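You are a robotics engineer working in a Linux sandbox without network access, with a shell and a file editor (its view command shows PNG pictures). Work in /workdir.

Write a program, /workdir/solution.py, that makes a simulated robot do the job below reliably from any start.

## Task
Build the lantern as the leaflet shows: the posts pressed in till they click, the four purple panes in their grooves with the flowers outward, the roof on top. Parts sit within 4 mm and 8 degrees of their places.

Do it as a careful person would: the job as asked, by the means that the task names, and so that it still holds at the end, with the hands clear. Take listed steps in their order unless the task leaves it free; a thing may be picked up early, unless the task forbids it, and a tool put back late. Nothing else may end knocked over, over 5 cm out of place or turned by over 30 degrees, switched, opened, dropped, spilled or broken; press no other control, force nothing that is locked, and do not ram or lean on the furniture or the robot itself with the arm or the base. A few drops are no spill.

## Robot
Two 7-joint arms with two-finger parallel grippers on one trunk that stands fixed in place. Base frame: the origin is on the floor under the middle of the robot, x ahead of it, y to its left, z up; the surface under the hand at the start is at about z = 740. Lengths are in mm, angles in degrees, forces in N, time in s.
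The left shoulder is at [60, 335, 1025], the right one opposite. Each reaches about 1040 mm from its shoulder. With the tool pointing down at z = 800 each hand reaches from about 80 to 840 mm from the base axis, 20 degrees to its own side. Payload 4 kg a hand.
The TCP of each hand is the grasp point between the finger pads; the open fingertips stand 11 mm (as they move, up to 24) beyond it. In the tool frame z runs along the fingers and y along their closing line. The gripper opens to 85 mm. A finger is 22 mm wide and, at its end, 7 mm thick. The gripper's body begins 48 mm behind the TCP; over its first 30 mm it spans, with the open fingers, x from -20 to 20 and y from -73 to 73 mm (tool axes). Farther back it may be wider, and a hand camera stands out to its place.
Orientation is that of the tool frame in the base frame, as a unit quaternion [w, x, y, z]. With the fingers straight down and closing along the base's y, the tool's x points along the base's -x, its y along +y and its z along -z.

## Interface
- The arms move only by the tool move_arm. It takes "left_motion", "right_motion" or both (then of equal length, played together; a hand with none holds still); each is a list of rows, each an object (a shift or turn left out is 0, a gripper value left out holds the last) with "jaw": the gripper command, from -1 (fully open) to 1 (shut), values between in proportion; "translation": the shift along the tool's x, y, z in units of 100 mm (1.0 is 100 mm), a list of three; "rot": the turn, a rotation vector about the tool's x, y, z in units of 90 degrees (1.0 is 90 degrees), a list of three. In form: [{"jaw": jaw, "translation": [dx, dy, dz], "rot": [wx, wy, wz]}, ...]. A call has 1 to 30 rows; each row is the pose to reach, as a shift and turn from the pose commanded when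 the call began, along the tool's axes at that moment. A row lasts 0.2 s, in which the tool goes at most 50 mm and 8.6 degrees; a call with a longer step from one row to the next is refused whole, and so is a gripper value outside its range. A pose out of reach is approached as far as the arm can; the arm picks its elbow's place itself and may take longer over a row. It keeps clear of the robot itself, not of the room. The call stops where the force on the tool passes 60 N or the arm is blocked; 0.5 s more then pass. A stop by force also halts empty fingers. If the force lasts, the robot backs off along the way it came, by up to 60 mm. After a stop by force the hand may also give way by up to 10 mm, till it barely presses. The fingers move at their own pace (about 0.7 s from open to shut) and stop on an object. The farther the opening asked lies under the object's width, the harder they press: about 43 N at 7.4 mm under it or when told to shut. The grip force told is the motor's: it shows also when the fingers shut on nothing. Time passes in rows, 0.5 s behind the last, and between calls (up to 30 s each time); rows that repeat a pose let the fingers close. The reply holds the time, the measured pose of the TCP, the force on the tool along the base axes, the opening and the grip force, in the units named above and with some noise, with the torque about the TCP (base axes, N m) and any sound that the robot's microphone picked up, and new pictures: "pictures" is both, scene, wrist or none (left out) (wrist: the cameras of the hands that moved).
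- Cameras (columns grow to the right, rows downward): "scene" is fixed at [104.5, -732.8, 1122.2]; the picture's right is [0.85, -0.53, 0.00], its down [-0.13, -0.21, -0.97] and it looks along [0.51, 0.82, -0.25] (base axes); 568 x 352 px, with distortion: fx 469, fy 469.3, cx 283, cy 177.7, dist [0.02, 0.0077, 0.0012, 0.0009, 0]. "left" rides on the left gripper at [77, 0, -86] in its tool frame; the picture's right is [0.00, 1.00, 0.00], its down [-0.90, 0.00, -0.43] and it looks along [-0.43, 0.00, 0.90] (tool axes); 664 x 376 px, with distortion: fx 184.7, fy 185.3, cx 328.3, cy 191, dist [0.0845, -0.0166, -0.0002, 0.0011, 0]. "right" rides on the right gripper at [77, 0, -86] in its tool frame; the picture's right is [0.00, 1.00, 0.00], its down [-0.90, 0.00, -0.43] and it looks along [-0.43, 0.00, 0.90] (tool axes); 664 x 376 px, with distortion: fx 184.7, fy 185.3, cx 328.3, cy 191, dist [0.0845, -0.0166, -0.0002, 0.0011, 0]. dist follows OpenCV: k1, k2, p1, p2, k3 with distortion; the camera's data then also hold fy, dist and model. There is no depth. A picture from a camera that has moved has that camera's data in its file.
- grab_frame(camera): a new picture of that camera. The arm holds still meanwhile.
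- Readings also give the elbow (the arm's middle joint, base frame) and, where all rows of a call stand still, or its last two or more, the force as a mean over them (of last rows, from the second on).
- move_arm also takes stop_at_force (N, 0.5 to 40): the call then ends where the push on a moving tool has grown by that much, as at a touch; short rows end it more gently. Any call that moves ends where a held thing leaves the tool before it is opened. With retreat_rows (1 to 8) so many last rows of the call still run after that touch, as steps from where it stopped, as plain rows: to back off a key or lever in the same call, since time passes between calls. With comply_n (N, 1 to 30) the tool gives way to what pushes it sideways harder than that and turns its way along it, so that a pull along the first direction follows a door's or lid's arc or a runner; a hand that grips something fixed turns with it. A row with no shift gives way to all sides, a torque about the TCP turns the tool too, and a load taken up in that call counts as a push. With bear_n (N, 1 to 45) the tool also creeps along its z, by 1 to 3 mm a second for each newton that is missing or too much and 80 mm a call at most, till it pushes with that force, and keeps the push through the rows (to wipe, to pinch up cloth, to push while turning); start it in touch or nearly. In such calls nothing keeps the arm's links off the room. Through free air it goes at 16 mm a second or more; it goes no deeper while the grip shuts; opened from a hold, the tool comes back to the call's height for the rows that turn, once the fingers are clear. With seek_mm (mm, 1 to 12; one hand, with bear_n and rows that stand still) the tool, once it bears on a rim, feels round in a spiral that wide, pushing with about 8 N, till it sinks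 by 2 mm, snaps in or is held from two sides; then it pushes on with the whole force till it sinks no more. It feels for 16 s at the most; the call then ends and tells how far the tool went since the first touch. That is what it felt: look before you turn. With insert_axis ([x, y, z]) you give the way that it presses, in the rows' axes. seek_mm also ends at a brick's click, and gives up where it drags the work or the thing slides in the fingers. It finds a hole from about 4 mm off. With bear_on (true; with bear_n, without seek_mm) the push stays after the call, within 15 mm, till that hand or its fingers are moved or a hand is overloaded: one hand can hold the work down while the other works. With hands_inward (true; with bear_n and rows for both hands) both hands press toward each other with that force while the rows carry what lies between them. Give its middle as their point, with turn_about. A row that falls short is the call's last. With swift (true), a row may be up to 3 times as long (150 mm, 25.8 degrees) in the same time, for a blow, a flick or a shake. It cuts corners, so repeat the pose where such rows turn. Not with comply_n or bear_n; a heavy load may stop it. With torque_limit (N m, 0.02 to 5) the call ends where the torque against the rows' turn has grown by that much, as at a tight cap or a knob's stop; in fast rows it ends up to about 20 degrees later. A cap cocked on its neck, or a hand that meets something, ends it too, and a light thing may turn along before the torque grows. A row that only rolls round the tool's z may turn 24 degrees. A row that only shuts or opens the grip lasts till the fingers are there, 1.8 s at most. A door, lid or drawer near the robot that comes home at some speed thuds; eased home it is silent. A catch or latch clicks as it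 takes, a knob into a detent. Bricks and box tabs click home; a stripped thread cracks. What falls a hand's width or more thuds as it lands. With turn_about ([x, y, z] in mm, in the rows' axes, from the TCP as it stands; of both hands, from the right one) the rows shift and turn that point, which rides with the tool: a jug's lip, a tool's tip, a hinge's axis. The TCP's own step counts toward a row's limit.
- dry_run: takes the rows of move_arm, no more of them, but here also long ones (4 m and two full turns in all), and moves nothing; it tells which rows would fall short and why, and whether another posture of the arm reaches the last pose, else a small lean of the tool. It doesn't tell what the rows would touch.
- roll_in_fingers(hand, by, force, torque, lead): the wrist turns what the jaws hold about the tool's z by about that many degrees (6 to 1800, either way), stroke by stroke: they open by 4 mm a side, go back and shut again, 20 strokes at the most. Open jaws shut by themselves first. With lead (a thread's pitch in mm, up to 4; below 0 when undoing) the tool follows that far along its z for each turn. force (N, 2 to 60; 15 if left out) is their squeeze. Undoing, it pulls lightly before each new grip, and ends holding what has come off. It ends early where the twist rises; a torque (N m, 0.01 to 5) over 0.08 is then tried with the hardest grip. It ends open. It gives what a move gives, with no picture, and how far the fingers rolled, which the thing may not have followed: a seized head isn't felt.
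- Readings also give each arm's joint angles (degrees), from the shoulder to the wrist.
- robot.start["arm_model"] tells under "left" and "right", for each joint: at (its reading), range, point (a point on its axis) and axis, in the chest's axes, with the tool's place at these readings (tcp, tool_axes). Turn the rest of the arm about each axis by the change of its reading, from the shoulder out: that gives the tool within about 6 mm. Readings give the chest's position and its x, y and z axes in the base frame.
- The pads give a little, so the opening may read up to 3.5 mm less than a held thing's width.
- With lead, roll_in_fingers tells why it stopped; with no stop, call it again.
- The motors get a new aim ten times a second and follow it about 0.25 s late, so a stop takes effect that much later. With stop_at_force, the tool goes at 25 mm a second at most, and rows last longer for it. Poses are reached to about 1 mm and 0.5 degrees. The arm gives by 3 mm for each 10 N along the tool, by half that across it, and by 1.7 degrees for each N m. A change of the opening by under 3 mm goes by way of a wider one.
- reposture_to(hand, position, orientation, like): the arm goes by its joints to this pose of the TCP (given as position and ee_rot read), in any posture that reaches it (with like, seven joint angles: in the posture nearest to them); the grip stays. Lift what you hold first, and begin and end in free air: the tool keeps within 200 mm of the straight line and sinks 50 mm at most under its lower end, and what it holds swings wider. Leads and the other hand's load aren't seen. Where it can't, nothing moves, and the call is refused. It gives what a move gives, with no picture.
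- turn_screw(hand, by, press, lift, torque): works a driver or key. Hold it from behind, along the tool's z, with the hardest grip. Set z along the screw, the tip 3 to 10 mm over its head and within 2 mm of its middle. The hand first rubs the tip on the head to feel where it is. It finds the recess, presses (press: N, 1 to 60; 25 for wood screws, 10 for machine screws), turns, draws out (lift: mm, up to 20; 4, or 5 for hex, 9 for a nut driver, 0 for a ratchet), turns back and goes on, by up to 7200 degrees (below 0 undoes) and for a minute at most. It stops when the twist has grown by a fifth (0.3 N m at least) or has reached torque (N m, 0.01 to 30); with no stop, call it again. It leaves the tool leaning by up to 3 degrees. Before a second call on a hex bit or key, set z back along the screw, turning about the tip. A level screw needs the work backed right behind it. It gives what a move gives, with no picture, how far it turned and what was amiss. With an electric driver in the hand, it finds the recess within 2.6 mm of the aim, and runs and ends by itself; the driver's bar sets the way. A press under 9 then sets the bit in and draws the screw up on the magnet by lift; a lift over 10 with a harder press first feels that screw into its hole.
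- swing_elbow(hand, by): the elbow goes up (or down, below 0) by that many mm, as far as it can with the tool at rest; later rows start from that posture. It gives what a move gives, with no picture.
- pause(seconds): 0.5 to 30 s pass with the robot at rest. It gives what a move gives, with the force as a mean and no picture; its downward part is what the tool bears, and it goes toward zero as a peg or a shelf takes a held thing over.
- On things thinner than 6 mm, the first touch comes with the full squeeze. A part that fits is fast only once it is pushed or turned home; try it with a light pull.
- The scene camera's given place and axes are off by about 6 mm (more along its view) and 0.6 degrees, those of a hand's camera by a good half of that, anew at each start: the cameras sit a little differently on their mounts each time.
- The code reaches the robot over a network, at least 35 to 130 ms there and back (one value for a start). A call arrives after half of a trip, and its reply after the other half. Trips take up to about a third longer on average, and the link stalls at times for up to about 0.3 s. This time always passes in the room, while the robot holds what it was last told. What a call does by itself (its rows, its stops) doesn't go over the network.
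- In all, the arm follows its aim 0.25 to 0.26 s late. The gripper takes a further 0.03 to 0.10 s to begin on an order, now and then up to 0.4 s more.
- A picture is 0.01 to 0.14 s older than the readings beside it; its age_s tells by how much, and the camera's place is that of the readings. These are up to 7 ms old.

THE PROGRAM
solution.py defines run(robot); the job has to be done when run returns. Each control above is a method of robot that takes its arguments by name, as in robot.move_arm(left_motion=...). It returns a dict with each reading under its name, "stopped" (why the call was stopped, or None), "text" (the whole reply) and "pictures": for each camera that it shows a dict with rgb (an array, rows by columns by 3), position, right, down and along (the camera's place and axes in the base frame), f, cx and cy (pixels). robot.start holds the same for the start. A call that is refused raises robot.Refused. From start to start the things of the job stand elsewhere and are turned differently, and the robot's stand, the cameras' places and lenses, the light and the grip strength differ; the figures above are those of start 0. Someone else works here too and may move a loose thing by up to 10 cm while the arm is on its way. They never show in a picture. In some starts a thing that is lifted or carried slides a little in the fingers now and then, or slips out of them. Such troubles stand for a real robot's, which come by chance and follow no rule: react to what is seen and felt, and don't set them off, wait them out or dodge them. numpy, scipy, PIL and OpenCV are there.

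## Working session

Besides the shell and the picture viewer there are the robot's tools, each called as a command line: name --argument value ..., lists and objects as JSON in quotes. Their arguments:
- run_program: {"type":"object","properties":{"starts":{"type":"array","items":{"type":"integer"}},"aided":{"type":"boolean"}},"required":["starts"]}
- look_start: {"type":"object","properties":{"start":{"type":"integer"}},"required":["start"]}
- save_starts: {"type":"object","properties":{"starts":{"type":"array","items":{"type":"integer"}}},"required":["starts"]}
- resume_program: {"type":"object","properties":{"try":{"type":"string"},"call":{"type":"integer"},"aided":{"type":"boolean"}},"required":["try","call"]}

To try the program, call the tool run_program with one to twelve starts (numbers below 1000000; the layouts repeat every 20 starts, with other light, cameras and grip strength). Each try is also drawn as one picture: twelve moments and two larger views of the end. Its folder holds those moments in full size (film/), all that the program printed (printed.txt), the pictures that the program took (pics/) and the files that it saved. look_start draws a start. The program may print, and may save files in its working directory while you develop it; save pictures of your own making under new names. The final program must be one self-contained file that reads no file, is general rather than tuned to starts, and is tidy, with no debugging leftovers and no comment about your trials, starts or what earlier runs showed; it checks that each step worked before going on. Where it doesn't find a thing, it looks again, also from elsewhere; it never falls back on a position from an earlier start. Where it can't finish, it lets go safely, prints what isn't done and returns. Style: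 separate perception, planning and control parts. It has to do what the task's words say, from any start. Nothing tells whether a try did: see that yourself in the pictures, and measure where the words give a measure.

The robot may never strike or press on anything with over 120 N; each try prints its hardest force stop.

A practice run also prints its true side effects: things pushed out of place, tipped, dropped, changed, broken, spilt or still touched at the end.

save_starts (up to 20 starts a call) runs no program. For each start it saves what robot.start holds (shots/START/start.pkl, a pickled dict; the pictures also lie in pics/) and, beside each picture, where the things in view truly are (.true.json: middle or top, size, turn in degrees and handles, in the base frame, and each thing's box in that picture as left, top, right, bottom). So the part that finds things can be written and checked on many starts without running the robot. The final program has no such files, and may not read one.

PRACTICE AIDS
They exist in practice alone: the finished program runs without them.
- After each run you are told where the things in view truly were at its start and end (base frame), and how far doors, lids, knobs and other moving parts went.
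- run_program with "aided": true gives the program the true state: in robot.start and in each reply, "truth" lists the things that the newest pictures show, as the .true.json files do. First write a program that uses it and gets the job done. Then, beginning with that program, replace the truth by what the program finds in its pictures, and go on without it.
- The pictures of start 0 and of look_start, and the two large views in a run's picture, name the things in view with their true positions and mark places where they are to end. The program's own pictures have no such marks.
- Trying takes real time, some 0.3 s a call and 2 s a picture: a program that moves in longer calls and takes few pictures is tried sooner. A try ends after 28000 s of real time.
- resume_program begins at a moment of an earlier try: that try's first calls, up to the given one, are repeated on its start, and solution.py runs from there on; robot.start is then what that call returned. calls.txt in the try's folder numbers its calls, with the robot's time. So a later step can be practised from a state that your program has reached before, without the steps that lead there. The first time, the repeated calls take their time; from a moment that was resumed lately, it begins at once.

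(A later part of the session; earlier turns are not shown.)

View /workdir/runs/026_start15/film.png

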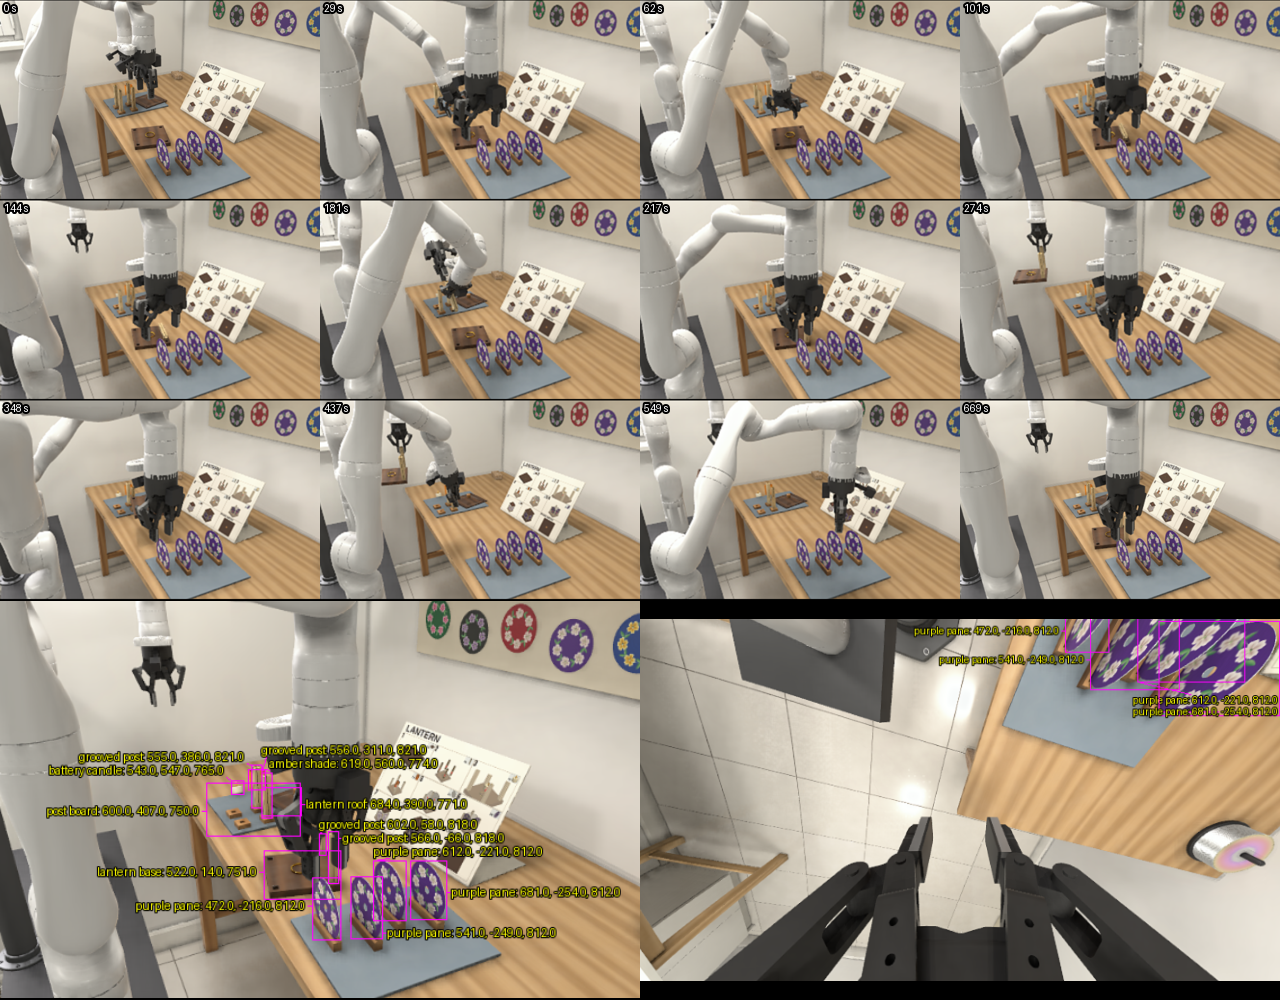

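```bash
cd /workdir; ls; wc -l src/*; cat src/a_head.py
```

```text
dev
mont.py
pics
runs
shots
solution.py
src
src_v1
start0
v
  171 src/a_head.py
  437 src/b_see.py
  147 src/c2_scene.py
  219 src/c_find.py
  287 src/d_plan.py
  174 src/e_ctl.py
  327 src/f_job.py
 1762 total
"""Builds the lantern: posts, candle, shade, panes and roof, in the leaflet's order.

Lengths are in mm, angles in degrees, forces in N. The file has five parts:
geometry, the kit's dimensions, perception, planning and control; the job at
its end strings them together.
"""
import itertools
from collections import namedtuple

import cv2
import numpy as np
from scipy import ndimage
from scipy.optimize import least_squares
from scipy.spatial.transform import Rotation

# =============================================================================
# Geometry
# =============================================================================

X, Y, Z = np.eye(3)


def unit(v):
    v = np.asarray(v, float)
    return v / np.maximum(np.linalg.norm(v, axis=-1, keepdims=True), 1e-9)


def rotation(vector):
    return Rotation.from_rotvec(vector, degrees=True).as_matrix()


def rotation_vector(matrix):
    return Rotation.from_matrix(matrix).as_rotvec(degrees=True)


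def heading(v):
    return float(np.degrees(np.arctan2(v[1], v[0])))


def direction(angle):
    return rotation(angle * Z) @ X


def angle_between(a, b):
    return float(np.degrees(np.arccos(np.clip(unit(a) @ unit(b), -1, 1))))


def wrap(angle, period=360.0):
    return (angle + period / 2) % period - period / 2


class Pose:
    """A rigid placement: `a @ b` composes, `a(points)` maps points."""

    def __init__(self, t=(0, 0, 0), R=None):
        self.t = np.array(t, float)
        self.R = np.eye(3) if R is None else R

    def __matmul__(self, other):
        return Pose(self(other.t), self.R @ other.R)

    def __call__(self, points):
        return np.asarray(points, float) @ self.R.T + self.t

    def inverse(self):
        return Pose(-self.R.T @ self.t, self.R.T)

    def shifted(self, offset):
        return Pose(self.t + offset, self.R)

    def nudged(self, step):
        """Shifted by step[:3] and turned by step[3:], in its own axes."""
        return self @ Pose(step[:3], rotation(step[3:]))

    def distance(self, other):
        return float(np.linalg.norm(self.t - other.t))

    def angle(self, other):
        return float(np.linalg.norm(rotation_vector(self.R.T @ other.R)))

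    @property
    def yaw(self):
        return heading(self.R[:, 0])

    @property
    def tilt(self):
        return angle_between(self.R[:, 2], Z)


def upright(position, yaw=0.0):
    return Pose(position, rotation(yaw * Z))


def turn(vector):
    return Pose(R=rotation(vector))


def grid_in_box(low, high, step):
    axes = [np.linspace(a, b, max(2, int(np.ceil((b - a) / step)) + 1)) for a, b in zip(low, high)]
    return np.stack(np.meshgrid(*axes), -1).reshape(-1, 3)


def box_blocks(low, high, eye, points):
    """Which sight lines from the eye to the points pass through the box."""
    ray = points - eye
    ray = np.where(np.abs(ray) < 1e-9, 1e-9, ray)
    a, b = (np.asarray(low) - eye) / ray, (np.asarray(high) - eye) / ray
    enter, leave = np.minimum(a, b).max(-1), np.maximum(a, b).min(-1)
    return (enter < leave) & (enter < 1) & (leave > 0)


# =============================================================================
# Dimensions
# =============================================================================

TABLE_Z = 740.0
BOARD_HEIGHT, BOARD_HALF = 8.0, (130.0, 160.0)

# Base: origin in the middle of its top face.
PLATE_HALF, BASE_HEIGHT = 80.0, 18.0
SOCKET_OFFSET, SOCKET_HALF = 64.7, 7.5
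RING_RADIUS, RING_HEIGHT = 21.2, 5.0

# Post: origin in the middle of its top face, under the pin.
POST_HALF, POST_BODY, TENON_HALF, TENON_LENGTH = 9.0, 123.5, 5.0, 11.0
PIN_RADIUS, PIN_HEIGHT = 3.0, 8.5
MOUTH_HALF, MOUTH_DEPTH, CORE_HALF = 3.2, 8.0, 4.0
POST_TOP_IN_HOLDER, HOLDER_HALF = 144.5, 15.0
END_FOR_END = Pose(-POST_BODY * Z, rotation(180 * Y))

# Candle, shade and roof: origin in the middle of the underside.
CANDLE_RADIUS, CANDLE_FOOT, CANDLE_HEIGHT = 18.2, 2.0, 21.7
FLAME_RADIUS, FLAME_HALF_HEIGHT, FLAME_TOP = 3.8, 8.6, 39.6
SHADE_RADIUS, SHADE_RIM, SHADE_BORE, SHADE_HEIGHT = 25.8, 25.0, 23.5, 60.0
ROOF_THICKNESS, ROOF_HOLE_HALF = 6.0, 3.7
KNOB_RADIUS, KNOB_FOOT, KNOB_SHOULDER, KNOB_TOP = 12.4, 20.0, 42.0, 46.0

# Pane: origin in its middle, y out of the flowered face.
PANE_RADIUS, PANE_THICKNESS, PANE_HOLE = 60.0, 1.2, 7.5
PANE_MIDDLE_IN_HOLDER = 72.0

# Hand, in the tool frame.
FULL_OPENING = 85.0
DOWN = np.diag([-1.0, 1.0, -1.0])
CAMERA_PLACE = np.array([76.9, 0.0, -86.3])
CAMERA_AXES = rotation(-25.5 * Y) @ np.column_stack([Y, -X, Z])


def fingertip(opening):
    """How far the fingertips stand beyond the TCP; they swing on 57 mm links."""
    return 24.3 - 57.0 + np.sqrt(57.0 ** 2 - (min(opening, FULL_OPENING) / 2 - 5.4) ** 2)


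def finger_boxes(opening):
    """Boxes round the pads, links and palm."""
    half, tip = opening / 2, fingertip(opening)
    boxes = [((-21, -46, -80), (21, 46, -46))]
    for x, inner, outer, back, front in ((11.5, 0, 8, 18, -0.5), (11.5, 0, 15, 40, 16),
                                         (20, -4, 30, 72, 36)):
        for side in (-1, 1):
            y = sorted((side * max(half + inner, 0), side * (half + outer)))
            boxes.append(((-x, y[0], tip - back), (x, y[1], tip - front)))
    return boxes


def hand_boxes(opening):
    """The fingers with the knuckles, wrist and camera behind them."""
    return finger_boxes(opening) + [((-20, -73, -80), (20, 73, -48)),
                                    ((-62, -45, -200), (45, 45, -76)),
                                    ((30, -25, -200), (105, 25, -72))]
```

```bash
cd /workdir; cat src/f_job.py
```

```text
# =============================================================================
# The job
# =============================================================================

class Job:
    """Builds the lantern part by part; one arm works while the other is parked."""

    ATTEMPTS = 6

    def __init__(self, robot):
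        self.hands = {side: Hand(robot, side) for side in ("left", "right")}
        self.spaces = {side: hand.space for side, hand in self.hands.items()}
        self.scene = Scene()
        self.hand = None
        self.picked_from = None
        self.to_do = [POST] * 4 + [CANDLE, SHADE] + [PANE] * 4 + [ROOF]

    def use(self, side):
        if self.hand is not self.hands[side] or self.hand.is_wound_up():
            self.park()
            self.hand = self.hands[side]
            self.hand.take_posture(self.hand.space.park_pose())
        return self.hand

    def park(self):
        if self.hand:
            self.hand.travel(self.hand.space.park_pose(), 1000)
            self.hand = None

    def carrier(self):
        return next((hand for hand in self.hands.values() if hand.held), None)

    def free_sides(self, point):
        """The sides whose hands are empty, the nearer to the point first."""
        return sorted((side for side, hand in self.hands.items() if not hand.held),
                      key=lambda side: np.linalg.norm(point - self.spaces[side].shoulder))

    # ---- Looking

    def look_from(self, side, poses):
        hand = self.use(side)
        return [hand.travel(pose, picture=True) for pose in poses]

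    def sweeps(self, point):
        """Ever more sets of views to search in: round the point first, then of the whole table."""
        point, sides = np.array([*point[:2], TABLE_Z]), self.free_sides(point)
        yield self.look_from(sides[0], self.spaces[sides[0]].poses_round(point, 350))
        for attempt, side in itertools.product(range(2), sides):
            yield self.look_from(side, self.spaces[side].survey_poses(attempt))

    def get_bearings(self, side):
        """Surveys one arm's side, calibrates its camera on the base and notes the parts there."""
        hand, scene = self.use(side), self.scene
        for attempt in range(4):
            views = self.look_from(side, hand.space.survey_poses(attempt))
            hand.camera.learn_table(views)
            if (scene.base is None or attempt) and not scene.find_base(views):
                continue
            close = [hand.go(pose, picture=True) for pose in hand.space.poses_round(scene.base.t, 225)]
            base, supports = calibrate(views + close, scene.base)
            dbg('calibrated', side, base, hand.camera.error, np.array(supports))
            if len(supports) and min(supports[-len(close):]) > .55:
                scene.base = upright([*base.t[:2], TABLE_Z + BASE_HEIGHT], base.yaw)
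                for shape in (POST, CANDLE, SHADE, PANE, ROOF):
                    if HANDLING[shape.name].side == side:
                        scene.take_stock(views, shape, self.to_do.count(shape))
                return views + close
            hand.camera.error = np.zeros(6)
        raise Trouble("the base was not found")

    def search(self, shape, point):
        """Looks for a part whose place is not known, beginning near the point."""
        if not any(self.scene.add_stray(views, shape) for views in self.sweeps(point)):
            raise Trouble(f"a {shape.name} was not found")

    def confirm(self, part, views):
        seen = self.scene.confirm(part, views)
        if seen is None:
            raise Lost(f"the {part.shape.name} is not where it was", part.pose.t)
        return seen

    def lantern_stayed(self, view):
        """Whether the view shows the lantern about where it was; if not, it is looked for."""
        hand, scene = self.hand, self.scene
        if scene.track([view], [Part(hand.held.shape, view.tool @ hand.held.pose)] if hand.held else []):
            return True
        if not any(scene.find_base(views) for views in self.sweeps(scene.base.t)):
            raise Trouble("the lantern was not found again")
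        self.use(hand.side)
        return False

    # ---- Fetching

    def bring_base_near(self):
        """Slides the base by its ring, while that is empty, if the arms would not reach all its places."""
        scene = self.scene
        for _ in range(4):
            dbg('margin', reach_margin(self.spaces, scene.base))
            if reach_margin(self.spaces, scene.base) > (-8 if scene.built else 0) or CANDLE not in self.to_do:
                return
            shift = plan_slide(self.spaces, scene.base, scene.clutter, scene.loose)
            dbg('slide', shift)
            if not shift.any():
                return
            hand = self.use(self.free_sides(scene.base.t)[0])
            in_ring = lambda height: plan_ring_grip(hand.space, scene.lantern()).shifted(height * Z)
            hand.travel(hand.space.within_reach(raised(in_ring(0), carry_height(None))), opening=0)
            if not self.lantern_stayed(hand.creep(in_ring(70), picture=True)):
                continue
            hand.creep(in_ring(8))
            if hand.feel(-14 * Z, 3, 1.2) and hand.pose.t[2] < in_ring(RING_HEIGHT / 2).t[2]:
                hand.go(hand.pose.shifted(1.0 * Z))
                start = hand.pose.t
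                hand.feel(shift + 7 * unit(shift), 15, 5)
                dbg(' dragged', hand.pose.t - start, hand.force)
                hand.go(hand.pose.shifted(-3 * unit(shift)))
                scene.base = scene.base.shifted((hand.pose.t - start) * (1, 1, 0) - 4 * unit(shift))
            self.lantern_stayed(hand.rise(90, picture=True))

    def approach(self, part, place):
        """Brings a hand close to the part, looking on the way; gives the part as seen and the grip on it."""
        side, grip = plan_pick(self.spaces, part, place, self.scene.besides(part))
        hand = self.use(side)
        over = lambda tool: hand.space.within_reach(raised(tool, carry_height(None)))
        lookout = over((part.pose @ before(grip, part.shape)).shifted(look_offset(hand.space, *part)))
        views = [hand.travel(lookout, opening=HANDLING[part.shape.name].opening, picture=True)]
        part = self.confirm(part, views)
        for _ in range(3):
            _, grip = plan_pick({side: hand.space}, part, place, self.scene.besides(part))
            ready = part.pose @ before(grip, part.shape)
            hand.travel(over(ready))
            views.append(hand.creep(ready, picture=True))
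            if part.shape is not PANE:
                part = self.confirm(part, views)
            if (part.pose @ grip).angle(ready) < 20:
                return part, grip
        raise Trouble(f"the views do not agree on how the {part.shape.name} lies")

    def pick(self, step):
        """Picks up a part for the step."""
        scene, place = self.scene, self.scene.base @ step.pose
        if not scene.loose_of(step.shape):
            self.search(step.shape, place.t)
        parts = scene.loose_of(step.shape)
        part = next((p for p in parts if has_room(self.spaces, p, place, scene.besides(p))), parts[0])
        part, grip = self.approach(part, place)
        self.hand.take(part, grip)
        scene.forget(part)
        self.picked_from = part.pose
        if not self.hand.held:
            raise Lost(f"the fingers missed the {part.shape.name}", part.pose.t)
        self.hand.go(self.hand.space.within_reach(self.hand.pose @ Pose(-25 * Z)), 10)

    def hand_over(self):
        """Passes a post that was picked up lying to the other hand, which takes it by its top."""
        giver, opening = self.hand, HANDLING[POST.name].opening
        taker = self.hands[self.free_sides(giver.pose.t)[0]]
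        giver.travel(plan_offer(taker.space, giver.held), 1010)
        post = lambda: giver.pose @ giver.held.pose
        grip, views = plan_take(post()), []
        try:
            taker.take_posture(taker.space.park_pose())
            for move, stand_off in ((taker.go, Pose(-110 * Z)), (taker.creep, Pose(-55 * Z))):
                views.append(move(post() @ grip @ stand_off, opening=opening, picture=True))
                seen = measure_offered(views, giver.fingers(), giver.held)
                if seen and seen.pose.angle(giver.held.pose) > 90:
                    giver.held = seen
                    raise Trouble("the post is offered by its wrong end")
                giver.held = seen or giver.held
            if seen:
                taker.creep(post() @ before(grip, POST))
                taker.take(Part(POST, post()), grip)
            if not taker.held:
                raise Trouble("the other hand did not get the post")
        except Trouble:
            self.withdraw(taker, opening)
            raise
        self.hand = taker
        self.withdraw(giver, opening)

    def withdraw(self, hand, opening):
        hand.set_opening(opening)
        hand.draw_back(70)
        hand.go(hand.space.park_pose())

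    # ---- Setting in

    def line_up(self, step):
        """Brings the held part over its place; gives the tool's pose that seats it.

        A part that has slid in the fingers may touch early, and a post may even click in.
        """
        hand, scene, hover = self.hand, self.scene, HANDLING[step.shape.name].hover
        for _ in range(3):
            place = step.pose @ plan_seat_turn(hand.space, hand.held, scene.base @ step.pose, scene.lantern())
            seat = lambda: scene.base @ place @ hand.held.pose.inverse()
            lookout = raised(seat(), carry_height(hand.held))
            if step.shape is ROOF:
                lookout = lookout.shifted(roof_look_offset(hand.space, lookout))
            view = hand.travel(hand.space.within_reach(lookout), picture=True)
            hand.held = measure_held(view, hand.held)
            if not self.lantern_stayed(view):
                continue
            if step.shape is ROOF:
                hand.travel(hand.space.within_reach(raised(seat(), carry_height(hand.held))))
            try:
                view = hand.creep(seat().shifted(hover * Z), picture=True)
                hand.held = measure_held(view, hand.held)
                if hand.clicked or step.shape is ROOF or self.lantern_stayed(view):
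                    return seat()
            except Stopped:
                if hand.clicked:
                    return seat()
                hover += 25
        raise Trouble(f"the {step.shape.name} could not be lined up")

    def lower(self, shape, seat):
        """Lowers the held part by touch; tells whether it went home."""
        hand, handling = self.hand, HANDLING[shape.name]
        above_seat = lambda: hand.pose.t[2] - seat.t[2]
        hand.settle(raised(seat.shifted(handling.hover * Z), hand.pose.t[2]), .6, 4)
        touched = shape is PANE and hand.feel(-(above_seat() - 10) * Z, handling.force, 3.4)
        touched = touched or hand.feel(-(above_seat() + 8) * Z, handling.force, 1.4)
        dbg(' felt', touched, hand.pose.t - seat.t, hand.force)
        if shape is POST:
            for force in (12, 18):
                if not hand.clicked and above_seat() < 6:
                    hand.feel(-10 * Z, force, 1.3)
                    dbg(' pushed', hand.pose.t - seat.t, hand.force)
            return hand.clicked
        return touched and above_seat() < (32 if shape is PANE else 3.5)

    def set_in(self, step):
        """Sets the held part in its place and lets go."""
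        hand, handling = self.hand, HANDLING[step.shape.name]
        for dx, dy in ((0, 0), (0, 0), (1.5, 0), (-1.5, 0), (0, 1.5), (0, -1.5)):
            seat = self.line_up(step) @ Pose((dx, dy, 0))
            if hand.clicked or self.lower(step.shape, seat):
                hand.set_opening(handling.opening)
                hand.rise(45, 12)
                return
            hand.rise(max(seat.t[2] + handling.hover - hand.pose.t[2], 5), 10)
        raise Trouble(f"the {step.shape.name} does not go in")

    def check(self, step):
        """Counts the part as built if the hand's camera shows it in its place."""
        hand, scene = self.hand, self.scene
        for poses in inspection_poses(hand.space, hand.pose, scene.placed(step)):
            views = [hand.travel(pose, picture=True) for pose in poses]
            if step.shape is not ROOF:
                scene.track(views, [scene.placed(step)])
            part, place = scene.inspect(views, step), scene.placed(step).pose
            if part is not None and part.pose.distance(place) < 3.8 and part.pose.angle(place) < 7:
                scene.built.append(step)
                return
        if part is None:
            raise Lost(f"the {step.shape.name} is not in its place", place.t)
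        scene.loose.insert(0, part)
        raise Trouble(f"the {step.shape.name} is not seated")

    # ---- The whole

    def recover(self, shape, trouble):
        """Frees the working hand from where it got stuck, and looks for the part if that was lost."""
        if self.hand:
            if not self.hand.held:
                self.hand.set_opening(HANDLING[shape.name].opening)
            self.hand.draw_back(25)
        if isinstance(trouble, Lost):
            self.search(shape, trouble.place)

    def install(self, step):
        """Gets one part into the lantern, starting anew from wherever an attempt has left it."""
        trouble = None
        for _ in range(self.ATTEMPTS):
            try:
                if trouble:
                    self.recover(step.shape, trouble)
                self.bring_base_near()
                if self.carrier():
                    self.use(self.carrier().side)
                else:
                    self.pick(step)
                if is_crosswise(self.hand.held):
                    self.hand_over()
                self.set_in(step)
                self.check(step)
                self.to_do.remove(step.shape)
                return
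            except Trouble as error:
                trouble = error
                dbg('TROUBLE', step.shape.name, trouble)
                print(f"Trouble with a {step.shape.name}: {trouble}.")
        raise trouble

    def build(self):
        for hand in self.hands.values():
            hand.take_posture(hand.space.park_pose())
        views = self.get_bearings("left") + self.get_bearings("right")
        self.scene.clutter = cluttered_places(views, self.scene.base)
        for step in leaflet(self.scene.base, self.spaces):
            self.install(step)

    def finish(self):
        """Sets down what is still held, about where it came from, and takes the hands clear."""
        if self.carrier():
            hand = self.use(self.carrier().side)
            shape, goal = hand.held.shape, plan_put_back(hand.held, self.picked_from)
            hand.travel(hand.space.within_reach(raised(goal, carry_height(hand.held))))
            hand.feel(goal.t - hand.pose.t - 15 * Z, 3, 3)
            hand.set_opening(HANDLING[shape.name].opening)
        self.park()


def run(robot):
    job = Job(robot)
    for stage in (job.build, job.finish):
        try:
            stage()
        except Trouble as trouble:
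            print(f"Stopped: {trouble}.")
    if job.to_do:
        print(f"Not done; not yet in the lantern: {', '.join(shape.name for shape in job.to_do)}.")
    else:
        print("The lantern is built.")
```

```bash
cd /workdir; cat src/e_ctl.py
```

```text
# =============================================================================
# Control
# =============================================================================

class Trouble(Exception):
    """A step did not go as planned."""


class Stopped(Trouble):
    """A move ended early, at a touch."""


class Lost(Trouble):
    """A part is not where it should be; it was last known near the place."""

    def __init__(self, message, place):
        super().__init__(message)
        self.place = place


class Hand:
    """One arm with its gripper and camera. All moves start from the measured pose."""

    def __init__(self, robot, side):
        self.robot, self.side = robot, side
        self.space = Workspace(robot.start, side)
        self.camera = Camera()
        self.held = None
        self.clicked = False
        self._note(robot.start)

    def _note(self, reply):
        w, x, y, z = reply[f"{self.side}_ee_rot"]
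        self.reply = reply
        self.pose = Pose(reply[f"{self.side}_position"], Rotation.from_quat([x, y, z, w]).as_matrix())
        self.opening = reply[f"{self.side}_width"]
        self.force = np.array(reply.get(f"{self.side}_mean force", reply[f"{self.side}_force"]))
        self.joints = reply[f"{self.side}_joint angles"]
        self.clicked |= "snap" in str(reply.get("heard"))

    def _call(self, control, **arguments):
        try:
            self._note(control(**arguments))
        except self.robot.Refused as refusal:
            raise Trouble(f"the {self.side} arm refused a move: {refusal}") from refusal

    def _send(self, poses, opening=None, **options):
        """Plays the poses as one call; tells whether it ran to its end."""
        inverse = self.pose.inverse()
        rows = []
        for pose in poses:
            step = inverse @ pose
            rows.append({"translation": (step.t / 100).tolist(), "rot": (rotation_vector(step.R) / 90).tolist()})
            if opening is not None:
                rows[-1]["jaw"] = float(np.clip(1 - 2 * opening / FULL_OPENING, -1, 1))
        self._call(self.robot.move_arm, **{f"{self.side}_motion": rows}, **options)
        stopped = self.reply["stopped"]
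        if self.held and ("left the tool" in str(stopped) or not self.grips(self.held.shape)):
            shape, self.held = self.held.shape, None
            raise Lost(f"the {shape.name} left the fingers", self.pose.t)
        return not stopped

    def _rows(self, waypoints, goal, pace):
        """Poses a row apart through the waypoints, each a point and a share of the turn to the goal."""
        first = np.r_[self.space.unwound_yaw(self.pose, self.joints[6]), yaw_and_lean(self.pose)[1]]
        last = np.r_[self.space.unwound_yaw(goal), yaw_and_lean(goal)[1]]
        if self.pose.angle(goal) < 20 and self.pose.distance(goal) < 150:
            last[0] = first[0] + wrap(last[0] - first[0])
        states = np.array([np.r_[self.pose.t, first]]
                          + [np.r_[point, first + share * (last - first)] for point, share in waypoints])
        steps = np.diff(states, axis=0)
        lengths = np.maximum(np.linalg.norm(steps[:, :3], axis=1) / pace,
                             np.linalg.norm(steps[:, 3:], axis=1) / 7.5)
        poses = []
        for state, step, length in zip(states, steps, lengths):
            count = int(np.ceil(length - .02))
            for k in range(1, count + 1):
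                s = state + step * k / count
                poses.append(tool_pose(s[:3], s[3], s[4:]))
        return poses or [goal]

    def _follow(self, poses, opening=None, picture=False, **options):
        for k in range(0, len(poses), 27):
            rows, is_last = poses[k:k + 27], k + 27 >= len(poses)
            if is_last and picture:
                options["pictures"] = "wrist"
            if not self._send(rows + rows[-1:] * (2 if is_last and picture else 1), opening, **options):
                return False
        return True

    def _move(self, plan, goal, opening=None, picture=False, **options):
        """Follows the planned rows, once more if the arm falls short; gives the view if asked for one."""
        for _ in range(2):
            if not self._follow(plan(), opening, picture, **options):
                raise Stopped(f"the {self.side} hand touched something")
            if self.pose.distance(goal) < 8 and self.pose.angle(goal) < 4:
                return self._view() if picture else None
            plan = lambda: self._rows([(goal.t, 1.0)], goal, 20)
        raise Trouble(f"the {self.side} arm fell short of its goal")

    def _view(self):
        return View(self.reply["pictures"][self.side], self.pose.t, self.opening, self.camera)

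    def go(self, goal, pace=40, **options):
        """Straight to the goal."""
        return self._move(lambda: self._rows([(goal.t, 1.0)], goal, pace), goal, **options)

    def creep(self, goal, **options):
        """Straight to the goal through tight places; a touch on the way is trouble."""
        return self.go(goal, 5, stop_at_force=6, **options)

    def travel(self, goal, height=0.0, **options):
        """To the goal by way of a height that clears everything."""
        height = max(height, carry_height(self.held))
        return self._move(lambda: self._rows(self.space.route(self.pose, goal, height), goal, 40), goal, **options)

    def rise(self, offset, pace=20, **options):
        return self.go(self.space.within_reach(self.pose.shifted(offset * Z)), pace, **options)

    def draw_back(self, distance):
        """Back along the fingers."""
        self.go(self.space.within_reach(self.pose @ Pose(-distance * Z)), 12)

    def settle(self, goal, tolerance, tries):
        """Corrects the pose till it is within the tolerance across."""
        for _ in range(tries):
            if np.linalg.norm((self.pose.t - goal.t)[:2]) < tolerance and self.pose.distance(goal) < 2.5:
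                break
            self.go(goal, pace=8)

    def feel(self, offset, force, pace):
        """Moves by the offset till the push has grown by the force; tells whether it touched."""
        count = int(np.ceil(np.linalg.norm(offset) / pace))
        poses = [self.pose.shifted(np.array(offset) * k / count) for k in range(1, count + 1)]
        return not self._follow(poses, stop_at_force=force)

    def grips(self, shape):
        width = HANDLING[shape.name].width
        return max(width - 4, width / 2) < self.opening < width + 3

    def set_opening(self, opening):
        self.held, self.clicked = None, False
        self._send([self.pose] * 3, opening)

    def take(self, part, grip):
        """Moves in to the grip, or nearly, and shuts the fingers; the part is held if they stop at its width."""
        goal = part.pose @ grip
        try:
            self.creep(goal)
            self.settle(goal, 1.0, 2)
        except Trouble:
            if self.pose.distance(goal) > 7:
                raise
            self.draw_back(1.5)
        self.set_opening(0)
        dbg('grip', self.pose, self.opening, self.force)
        if self.grips(part.shape):
            self.held = as_gripped(self.pose, part, grip)

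    def fingers(self):
        return Part(Shape("hand", None, hand_boxes(self.opening)), self.pose)

    def is_wound_up(self):
        """Whether the shoulder's joints have drifted far from the posture with the elbow up."""
        return abs(self.joints[2]) > 65 or self.joints[1] < -10

    def take_posture(self, goal):
        """Goes to the goal with the elbow up."""
        x, y, z, w = Rotation.from_matrix(goal.R).as_quat()
        bearing = -self.space.sign * heading(self.space.to_wrist(goal))
        self._call(self.robot.reposture_to, hand=self.side, position=goal.t.tolist(), orientation=[w, x, y, z],
                   like=[bearing, 5, 0, 100, 0, 75, self.space.roll(goal)])
```

```bash
cd /workdir; cat src/d_plan.py
```

```text
# =============================================================================
# Planning: the arms
# =============================================================================

def tool_pose(position, yaw, lean=(0, 0, 0)):
    return Pose(position, rotation(lean) @ rotation(yaw * Z) @ DOWN)


def yaw_and_lean(tool):
    """Splits a tool's orientation into a yaw and a lean from straight down."""
    lean = unit(np.cross(-Z, tool.R[:, 2])) * angle_between(-Z, tool.R[:, 2])
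    return heading((rotation(-lean) @ tool.R @ DOWN)[:, 0]), lean


class Workspace:
    """What one arm reaches, and how its last joint has to stand for a pose."""

    def __init__(self, start, side):
        model = start["arm_model"][side]
        chest = Pose(start["chest position"], np.array(start["chest axes"], float).T)
        shoulder, elbow, wrist = (np.array(model["point"][k], float) for k in (1, 3, 5))
        upper, fore = np.linalg.norm(elbow - shoulder), np.linalg.norm(wrist - elbow)
        fold = np.radians(model["range"][3][1])
        self.sign = 1 if side == "left" else -1
        self.shoulder = chest(shoulder)
        self.hand_length = float(np.linalg.norm(np.array(model["tcp"]) - wrist))
        self.farthest = upper + fore - 10
        self.nearest = np.sqrt(upper ** 2 + fore ** 2 + 2 * upper * fore * np.cos(fold)) + 8

    def to_wrist(self, tool):
        return tool.t - self.hand_length * tool.R[:, 2] - self.shoulder

    def margin(self, tool):
        """How far inside the arm's reach the pose lies."""
        stretch = np.linalg.norm(self.to_wrist(tool))
        return min(self.farthest - stretch, stretch - self.nearest)

    def within_reach(self, tool):
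        """The pose, drawn in toward the shoulder at its own height if the arm is too short for it."""
        v = self.to_wrist(tool)
        excess = np.hypot(v[0], v[1]) - np.sqrt(self.farthest ** 2 - v[2] ** 2)
        return tool.shifted(-max(excess, 0) * direction(heading(v)))

    def roll(self, tool):
        """The last joint's angle for the pose, roughly."""
        return wrap(180 - self.sign * (yaw_and_lean(tool)[0] - heading(self.to_wrist(tool))))

    def unwound_yaw(self, tool, roll=None):
        """The tool's yaw, counted so that the last joint never passes its stop."""
        roll = self.roll(tool) if roll is None else roll
        rough = heading(self.to_wrist(tool)) + self.sign * (180 - roll)
        return rough + wrap(yaw_and_lean(tool)[0] - rough)

    def strain(self, tool):
        """A cost that is high near the arm's limits and lowest with the camera to the side."""
        roll = self.roll(tool)
        return max(0, abs(roll) - 140) * 1.5 + max(0, 8 - self.margin(tool)) * 3 + abs(roll - 100) / 100

    def way_up(self, tool, height):
        rise = max(height - tool.t[2], 0)
        return [self.within_reach(tool.shifted(z * Z)).t for z in np.linspace(0, rise, int(rise / 38) + 2)[1:]]

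    def route(self, start, goal, height):
        """Points up, across at the height and down, each with the share of the turn made by then."""
        up, down = self.way_up(start, height), self.way_up(goal, height)[::-1]
        return [(point, 0.0) for point in up] + [(point, 1.0) for point in down + [goal.t]]

    def park_pose(self):
        return tool_pose([340, 470 * self.sign, 1090], 75 * self.sign)

    def survey_poses(self, attempt):
        """Poses that show the arm's side of the table; each attempt has other ones."""
        spots = [(330, 280, 1085, 90), (430, 470, 1085, 90), (600, 320, 1060, 90), (430, 190, 1085, 90), (480, 50, 1050, 30)]
        if attempt % 2:
            spots = [(480, 520, 1030, 130), (350, 380, 1040, 10), (620, 400, 1020, 0), (560, 170, 1030, 60), (380, 20, 1030, -20)]
        return [self.within_reach(tool_pose([x, self.sign * y, z], self.sign * yaw)) for x, y, z, yaw in spots]

    def poses_round(self, point, distance):
        """Poses that show the point from three sides, with the camera at about that distance."""
        bearing, poses = heading(point - self.shoulder), []
        for yaw, lean in ((70, 20), (170, 10), (270, 20)):
            tool = tool_pose([0, 0, 0], bearing + self.sign * yaw, -lean * direction(bearing + 90))
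            poses.append(self.within_reach(tool.shifted(point - tool(distance * unit([-.25, 0, 1]) + CAMERA_PLACE))))
        return poses


# =============================================================================
# Planning: the parts
# =============================================================================

# Nothing on the table reaches up to this height while the lantern has no roof.
CLEAR_HEIGHT = 918.0

# How a shape is handled: the arm on whose side it is expected, the height of the grip on it, its
# width there, the opening that goes over it, the turns that the grip may have and that leave the
# part as it is, how far over its seat it is lined up, and the force that tells it is down.
Handling = namedtuple("Handling", "side grip width opening grip_turns symmetry hover force")
QUARTERS, ANY_TURN = range(0, 360, 90), range(0, 360, 15)
HANDLING = {POST.name: Handling("left", -12, 2 * POST_HALF, 38, QUARTERS, QUARTERS, 22, 8),
            CANDLE.name: Handling("left", 32, 2 * CANDLE_RADIUS, 55, ANY_TURN, ANY_TURN, 16, 3),
            SHADE.name: Handling("left", 50, 2 * SHADE_RADIUS, 72, ANY_TURN, ANY_TURN, 16, 3),
            PANE.name: Handling("right", 45, PANE_THICKNESS, 24, (0, 180), (0,), 100, 4),
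            ROOF.name: Handling("left", 49, 2 * KNOB_RADIUS, 50, QUARTERS, QUARTERS, 20, 4)}


def leaflet(base, spaces):
    """The parts at their places in the base's frame, in the order of building; far ones come first."""
    def far_first(parts, side):
        return sorted(parts, key=lambda p: -np.linalg.norm(base(p.pose.t) - spaces[side].shoulder))

    posts = [Part(POST, Pose(corner + POST_BODY * Z)) for corner in corners()]
    panes = [Part(PANE, upright(SOCKET_OFFSET * out + PANE_RADIUS * Z, heading(out) - 90)) for out, _ in sides()]
    panes.sort(key=lambda p: -base(p.pose.t)[0])
    return (far_first(posts, HANDLING[POST.name].side) + [Part(CANDLE, Pose()), Part(SHADE, Pose())]
            + panes + [Part(ROOF, Pose(POST_BODY * Z))])


def obstacle_points(parts, near):
    points = np.vstack([pose(grid_in_box(*box, 6)) for shape, pose in parts for box in shape.boxes])
    return points[np.linalg.norm((points - near)[:, :2], axis=1) < 140]


def clearance(tool, opening, obstacles):
    """The least distance from the hand to the obstacle points, as it comes down along its fingers."""
    if not len(obstacles):
        return np.inf
    local = tool.inverse()(obstacles)
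    return min(np.linalg.norm(np.maximum(np.maximum(np.array([*low[:2], -200]) - local, local - high), 0), axis=1).min()
               for low, high in hand_boxes(opening))


def cost(space, tool, opening, obstacles):
    return space.strain(tool) + 4 * max(0, 15 - clearance(tool, opening, obstacles))


def seats(held, place):
    """The tool's poses that put the held part at the place."""
    return [place @ turn(a * Z) @ held.pose.inverse() for a in HANDLING[held.shape.name].symmetry]


def grips_on(part):
    """The tool's poses, in the part's frame, that grip it more or less from above."""
    handling = HANDLING[part.shape.name]
    grips = [upright(handling.grip * Z, a) @ Pose(R=DOWN) for a in handling.grip_turns]
    if part.shape is POST:
        crosswise = turn(90 * Y) @ Pose((5 - fingertip(handling.width)) * Z)
        grips += [upright(-depth * Z, a) @ crosswise @ turn(flip * Z)
                  for a in QUARTERS for flip in (0, 180) for depth in range(62, 111, 8)]
    return [grip for grip in grips if (part.pose @ grip).tilt > 125]


def is_crosswise(held):
    return abs(held.pose.R[2, 2]) < .5


def plan_pick(spaces, part, place, others):
    """The arm, and the tool's pose in the part's frame, that suit both picking the part up and setting it in."""
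    handling, obstacles = HANDLING[part.shape.name], obstacle_points(others, part.pose.t)

    def total(choice):
        side, grip = choice
        tool, held = part.pose @ grip, Part(part.shape, grip.inverse())
        if is_crosswise(held):
            later = -grip.t[2] / 30 + 3 * (side == handling.side)
        else:
            later = min(map(spaces[side].strain, seats(held, place))) + 10 * (side != handling.side)
        return cost(spaces[side], tool, handling.opening, obstacles) + (180 - tool.tilt) / 5 + later

    return min(itertools.product(spaces, grips_on(part)), key=total)


def has_room(spaces, part, place, others):
    """Whether a hand gets at the part without touching the others."""
    _, grip = plan_pick(spaces, part, place, others)
    return clearance(part.pose @ grip, HANDLING[part.shape.name].opening, obstacle_points(others, part.pose.t)) > 1


def before(grip, shape):
    """The grip, drawn back along the fingers till they are just clear of the part."""
    return grip @ Pose((box_corners(Part(shape, grip.inverse()))[:, 2].min() - 34) * Z)


def plan_offer(taker, held):
    """The tool's pose that holds a post, gripped crosswise, with its top toward the taker's shoulder."""
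    lean = rotation(-45 * taker.sign * X)
    along, fingers = lean @ Z * np.sign(held.pose.R[0, 2]), lean @ Y * taker.sign
    axes = np.column_stack([along, np.cross(fingers, along), fingers])
    return Pose([430, 30 * taker.sign, 1030] - axes @ held.pose.t, axes)


def plan_take(post):
    """The grip on an offered post's top; it closes across the giver's, with the camera ahead."""
    grips = [upright(HANDLING[POST.name].grip * Z, a) @ Pose(R=DOWN) for a in QUARTERS]
    return max(grips, key=lambda grip: (post @ grip).R[0, 0])


def plan_put_back(held, origin):
    """The tool's pose that returns a held part; a post that lay, and is now held by its top, is stood there."""
    tool = origin @ held.pose.inverse()
    if tool.tilt > 120:
        return tool
    middle = origin(-POST_BODY / 2 * Z)
    return tool_pose([*middle[:2], TABLE_Z + TENON_LENGTH + POST_BODY + held.pose.t[2]], heading(middle) + 180)


def plan_seat_turn(space, held, place, others):
    """Which of the part's equal turns to set it in with."""
    handling, obstacles = HANDLING[held.shape.name], obstacle_points(others, place.t)
    costs = [cost(space, seat, handling.opening, obstacles) for seat in seats(held, place)]
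    return turn(handling.symmetry[int(np.argmin(costs))] * Z)


def as_gripped(tool, part, grip):
    """The part in the tool's frame once the fingers have centred it between them."""
    held, meant = tool.inverse() @ part.pose, grip.inverse()
    free = (0, 1, 1) if part.shape is ROOF else (0, 1, 0)
    return Part(part.shape, Pose(held.t * (1, 0, 1), rotation(rotation_vector(held.R @ meant.R.T) * free) @ meant.R))


def carry_height(held):
    """The TCP's height at which the held part passes over everything."""
    return CLEAR_HEIGHT + (max(box_corners(held)[:, 2].max(), 24) if held else 24)


def raised(tool, height):
    return tool.shifted(max(height - tool.t[2], 0) * Z)


def look_offset(space, shape, pose):
    """How far aside the hand has to be to see a part at the pose, if not right over it."""
    if shape is PANE:
        return 60 * pose.R[:, 1] * np.sign(pose.R[:, 1] @ (space.shoulder - pose.t))
    return np.zeros(3)


def inspection_poses(space, tool, part):
    """Ever more searching sets of poses from which the hand that has set a part in can see it."""
    over = raised(tool, carry_height(None) + 35 * (part.shape is ROOF))
    aside = look_offset(space, *part)
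    first = space.within_reach(over.shifted(1.6 * aside))
    second = space.within_reach(over.shifted(2.4 * aside) if aside.any() else over @ Pose(50 * X))
    return [first], [second], space.poses_round(part.pose.t, 300)


def roof_look_offset(space, tool):
    """The shift that takes a held roof out of the camera's sight of the lantern."""
    return min((220 * tool.R[:, 1] * sign for sign in (-1, 1)), key=lambda way: way @ (tool.t - space.shoulder))


def reach_margin(spaces, base):
    """How far inside the arms' reach the hardest step of the building lies."""
    margins = []
    for shape, pose in leaflet(base, spaces):
        handling = HANDLING[shape.name]
        for height in (0, handling.hover + 3):
            margins.append(spaces[handling.side].margin(base @ pose @ Pose((handling.grip + height) * Z, DOWN)))
    return min(margins)


def plan_ring_grip(space, lantern):
    """The tool's pose with its shut fingertips on the base, in the middle of the ring."""
    base = lantern[0].pose
    tools = [tool_pose(base.t + fingertip(0) * Z, yaw) for yaw in ANY_TURN]
    obstacles = obstacle_points(lantern, base.t)
    return min(tools, key=lambda tool: cost(space, tool, 0, obstacles[obstacles[:, 2] > base.t[2]]))


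def plan_slide(spaces, base, clutter, loose):
    """A short shift over bare table that brings the lantern within reach, or nearest to it."""
    def gap(points, shift):
        return np.abs(base.shifted(shift).inverse()(points)[:, :2]).max(1, initial=0).min(initial=200) - PLATE_HALF

    parts = np.vstack([np.empty((0, 3)), *map(box_corners, loose)])
    best, best_score = np.zeros(3), min(reach_margin(spaces, base), 10)
    for bearing in range(90, 271, 10):
        for length in range(10, 161, 10):
            shift = length * direction(bearing)
            room, elbow_room = gap(clutter, shift), gap(parts, shift)
            if min(room, elbow_room) < min(6, gap(clutter, 0 * shift) - 1):
                break
            score = (min(reach_margin(spaces, base.shifted(shift)), 10) - length / 30
                     - max(0, 20 - room) / 4 - max(0, 50 - elbow_room) / 4)
            if score > best_score:
                best, best_score = shift, score
    return best
```

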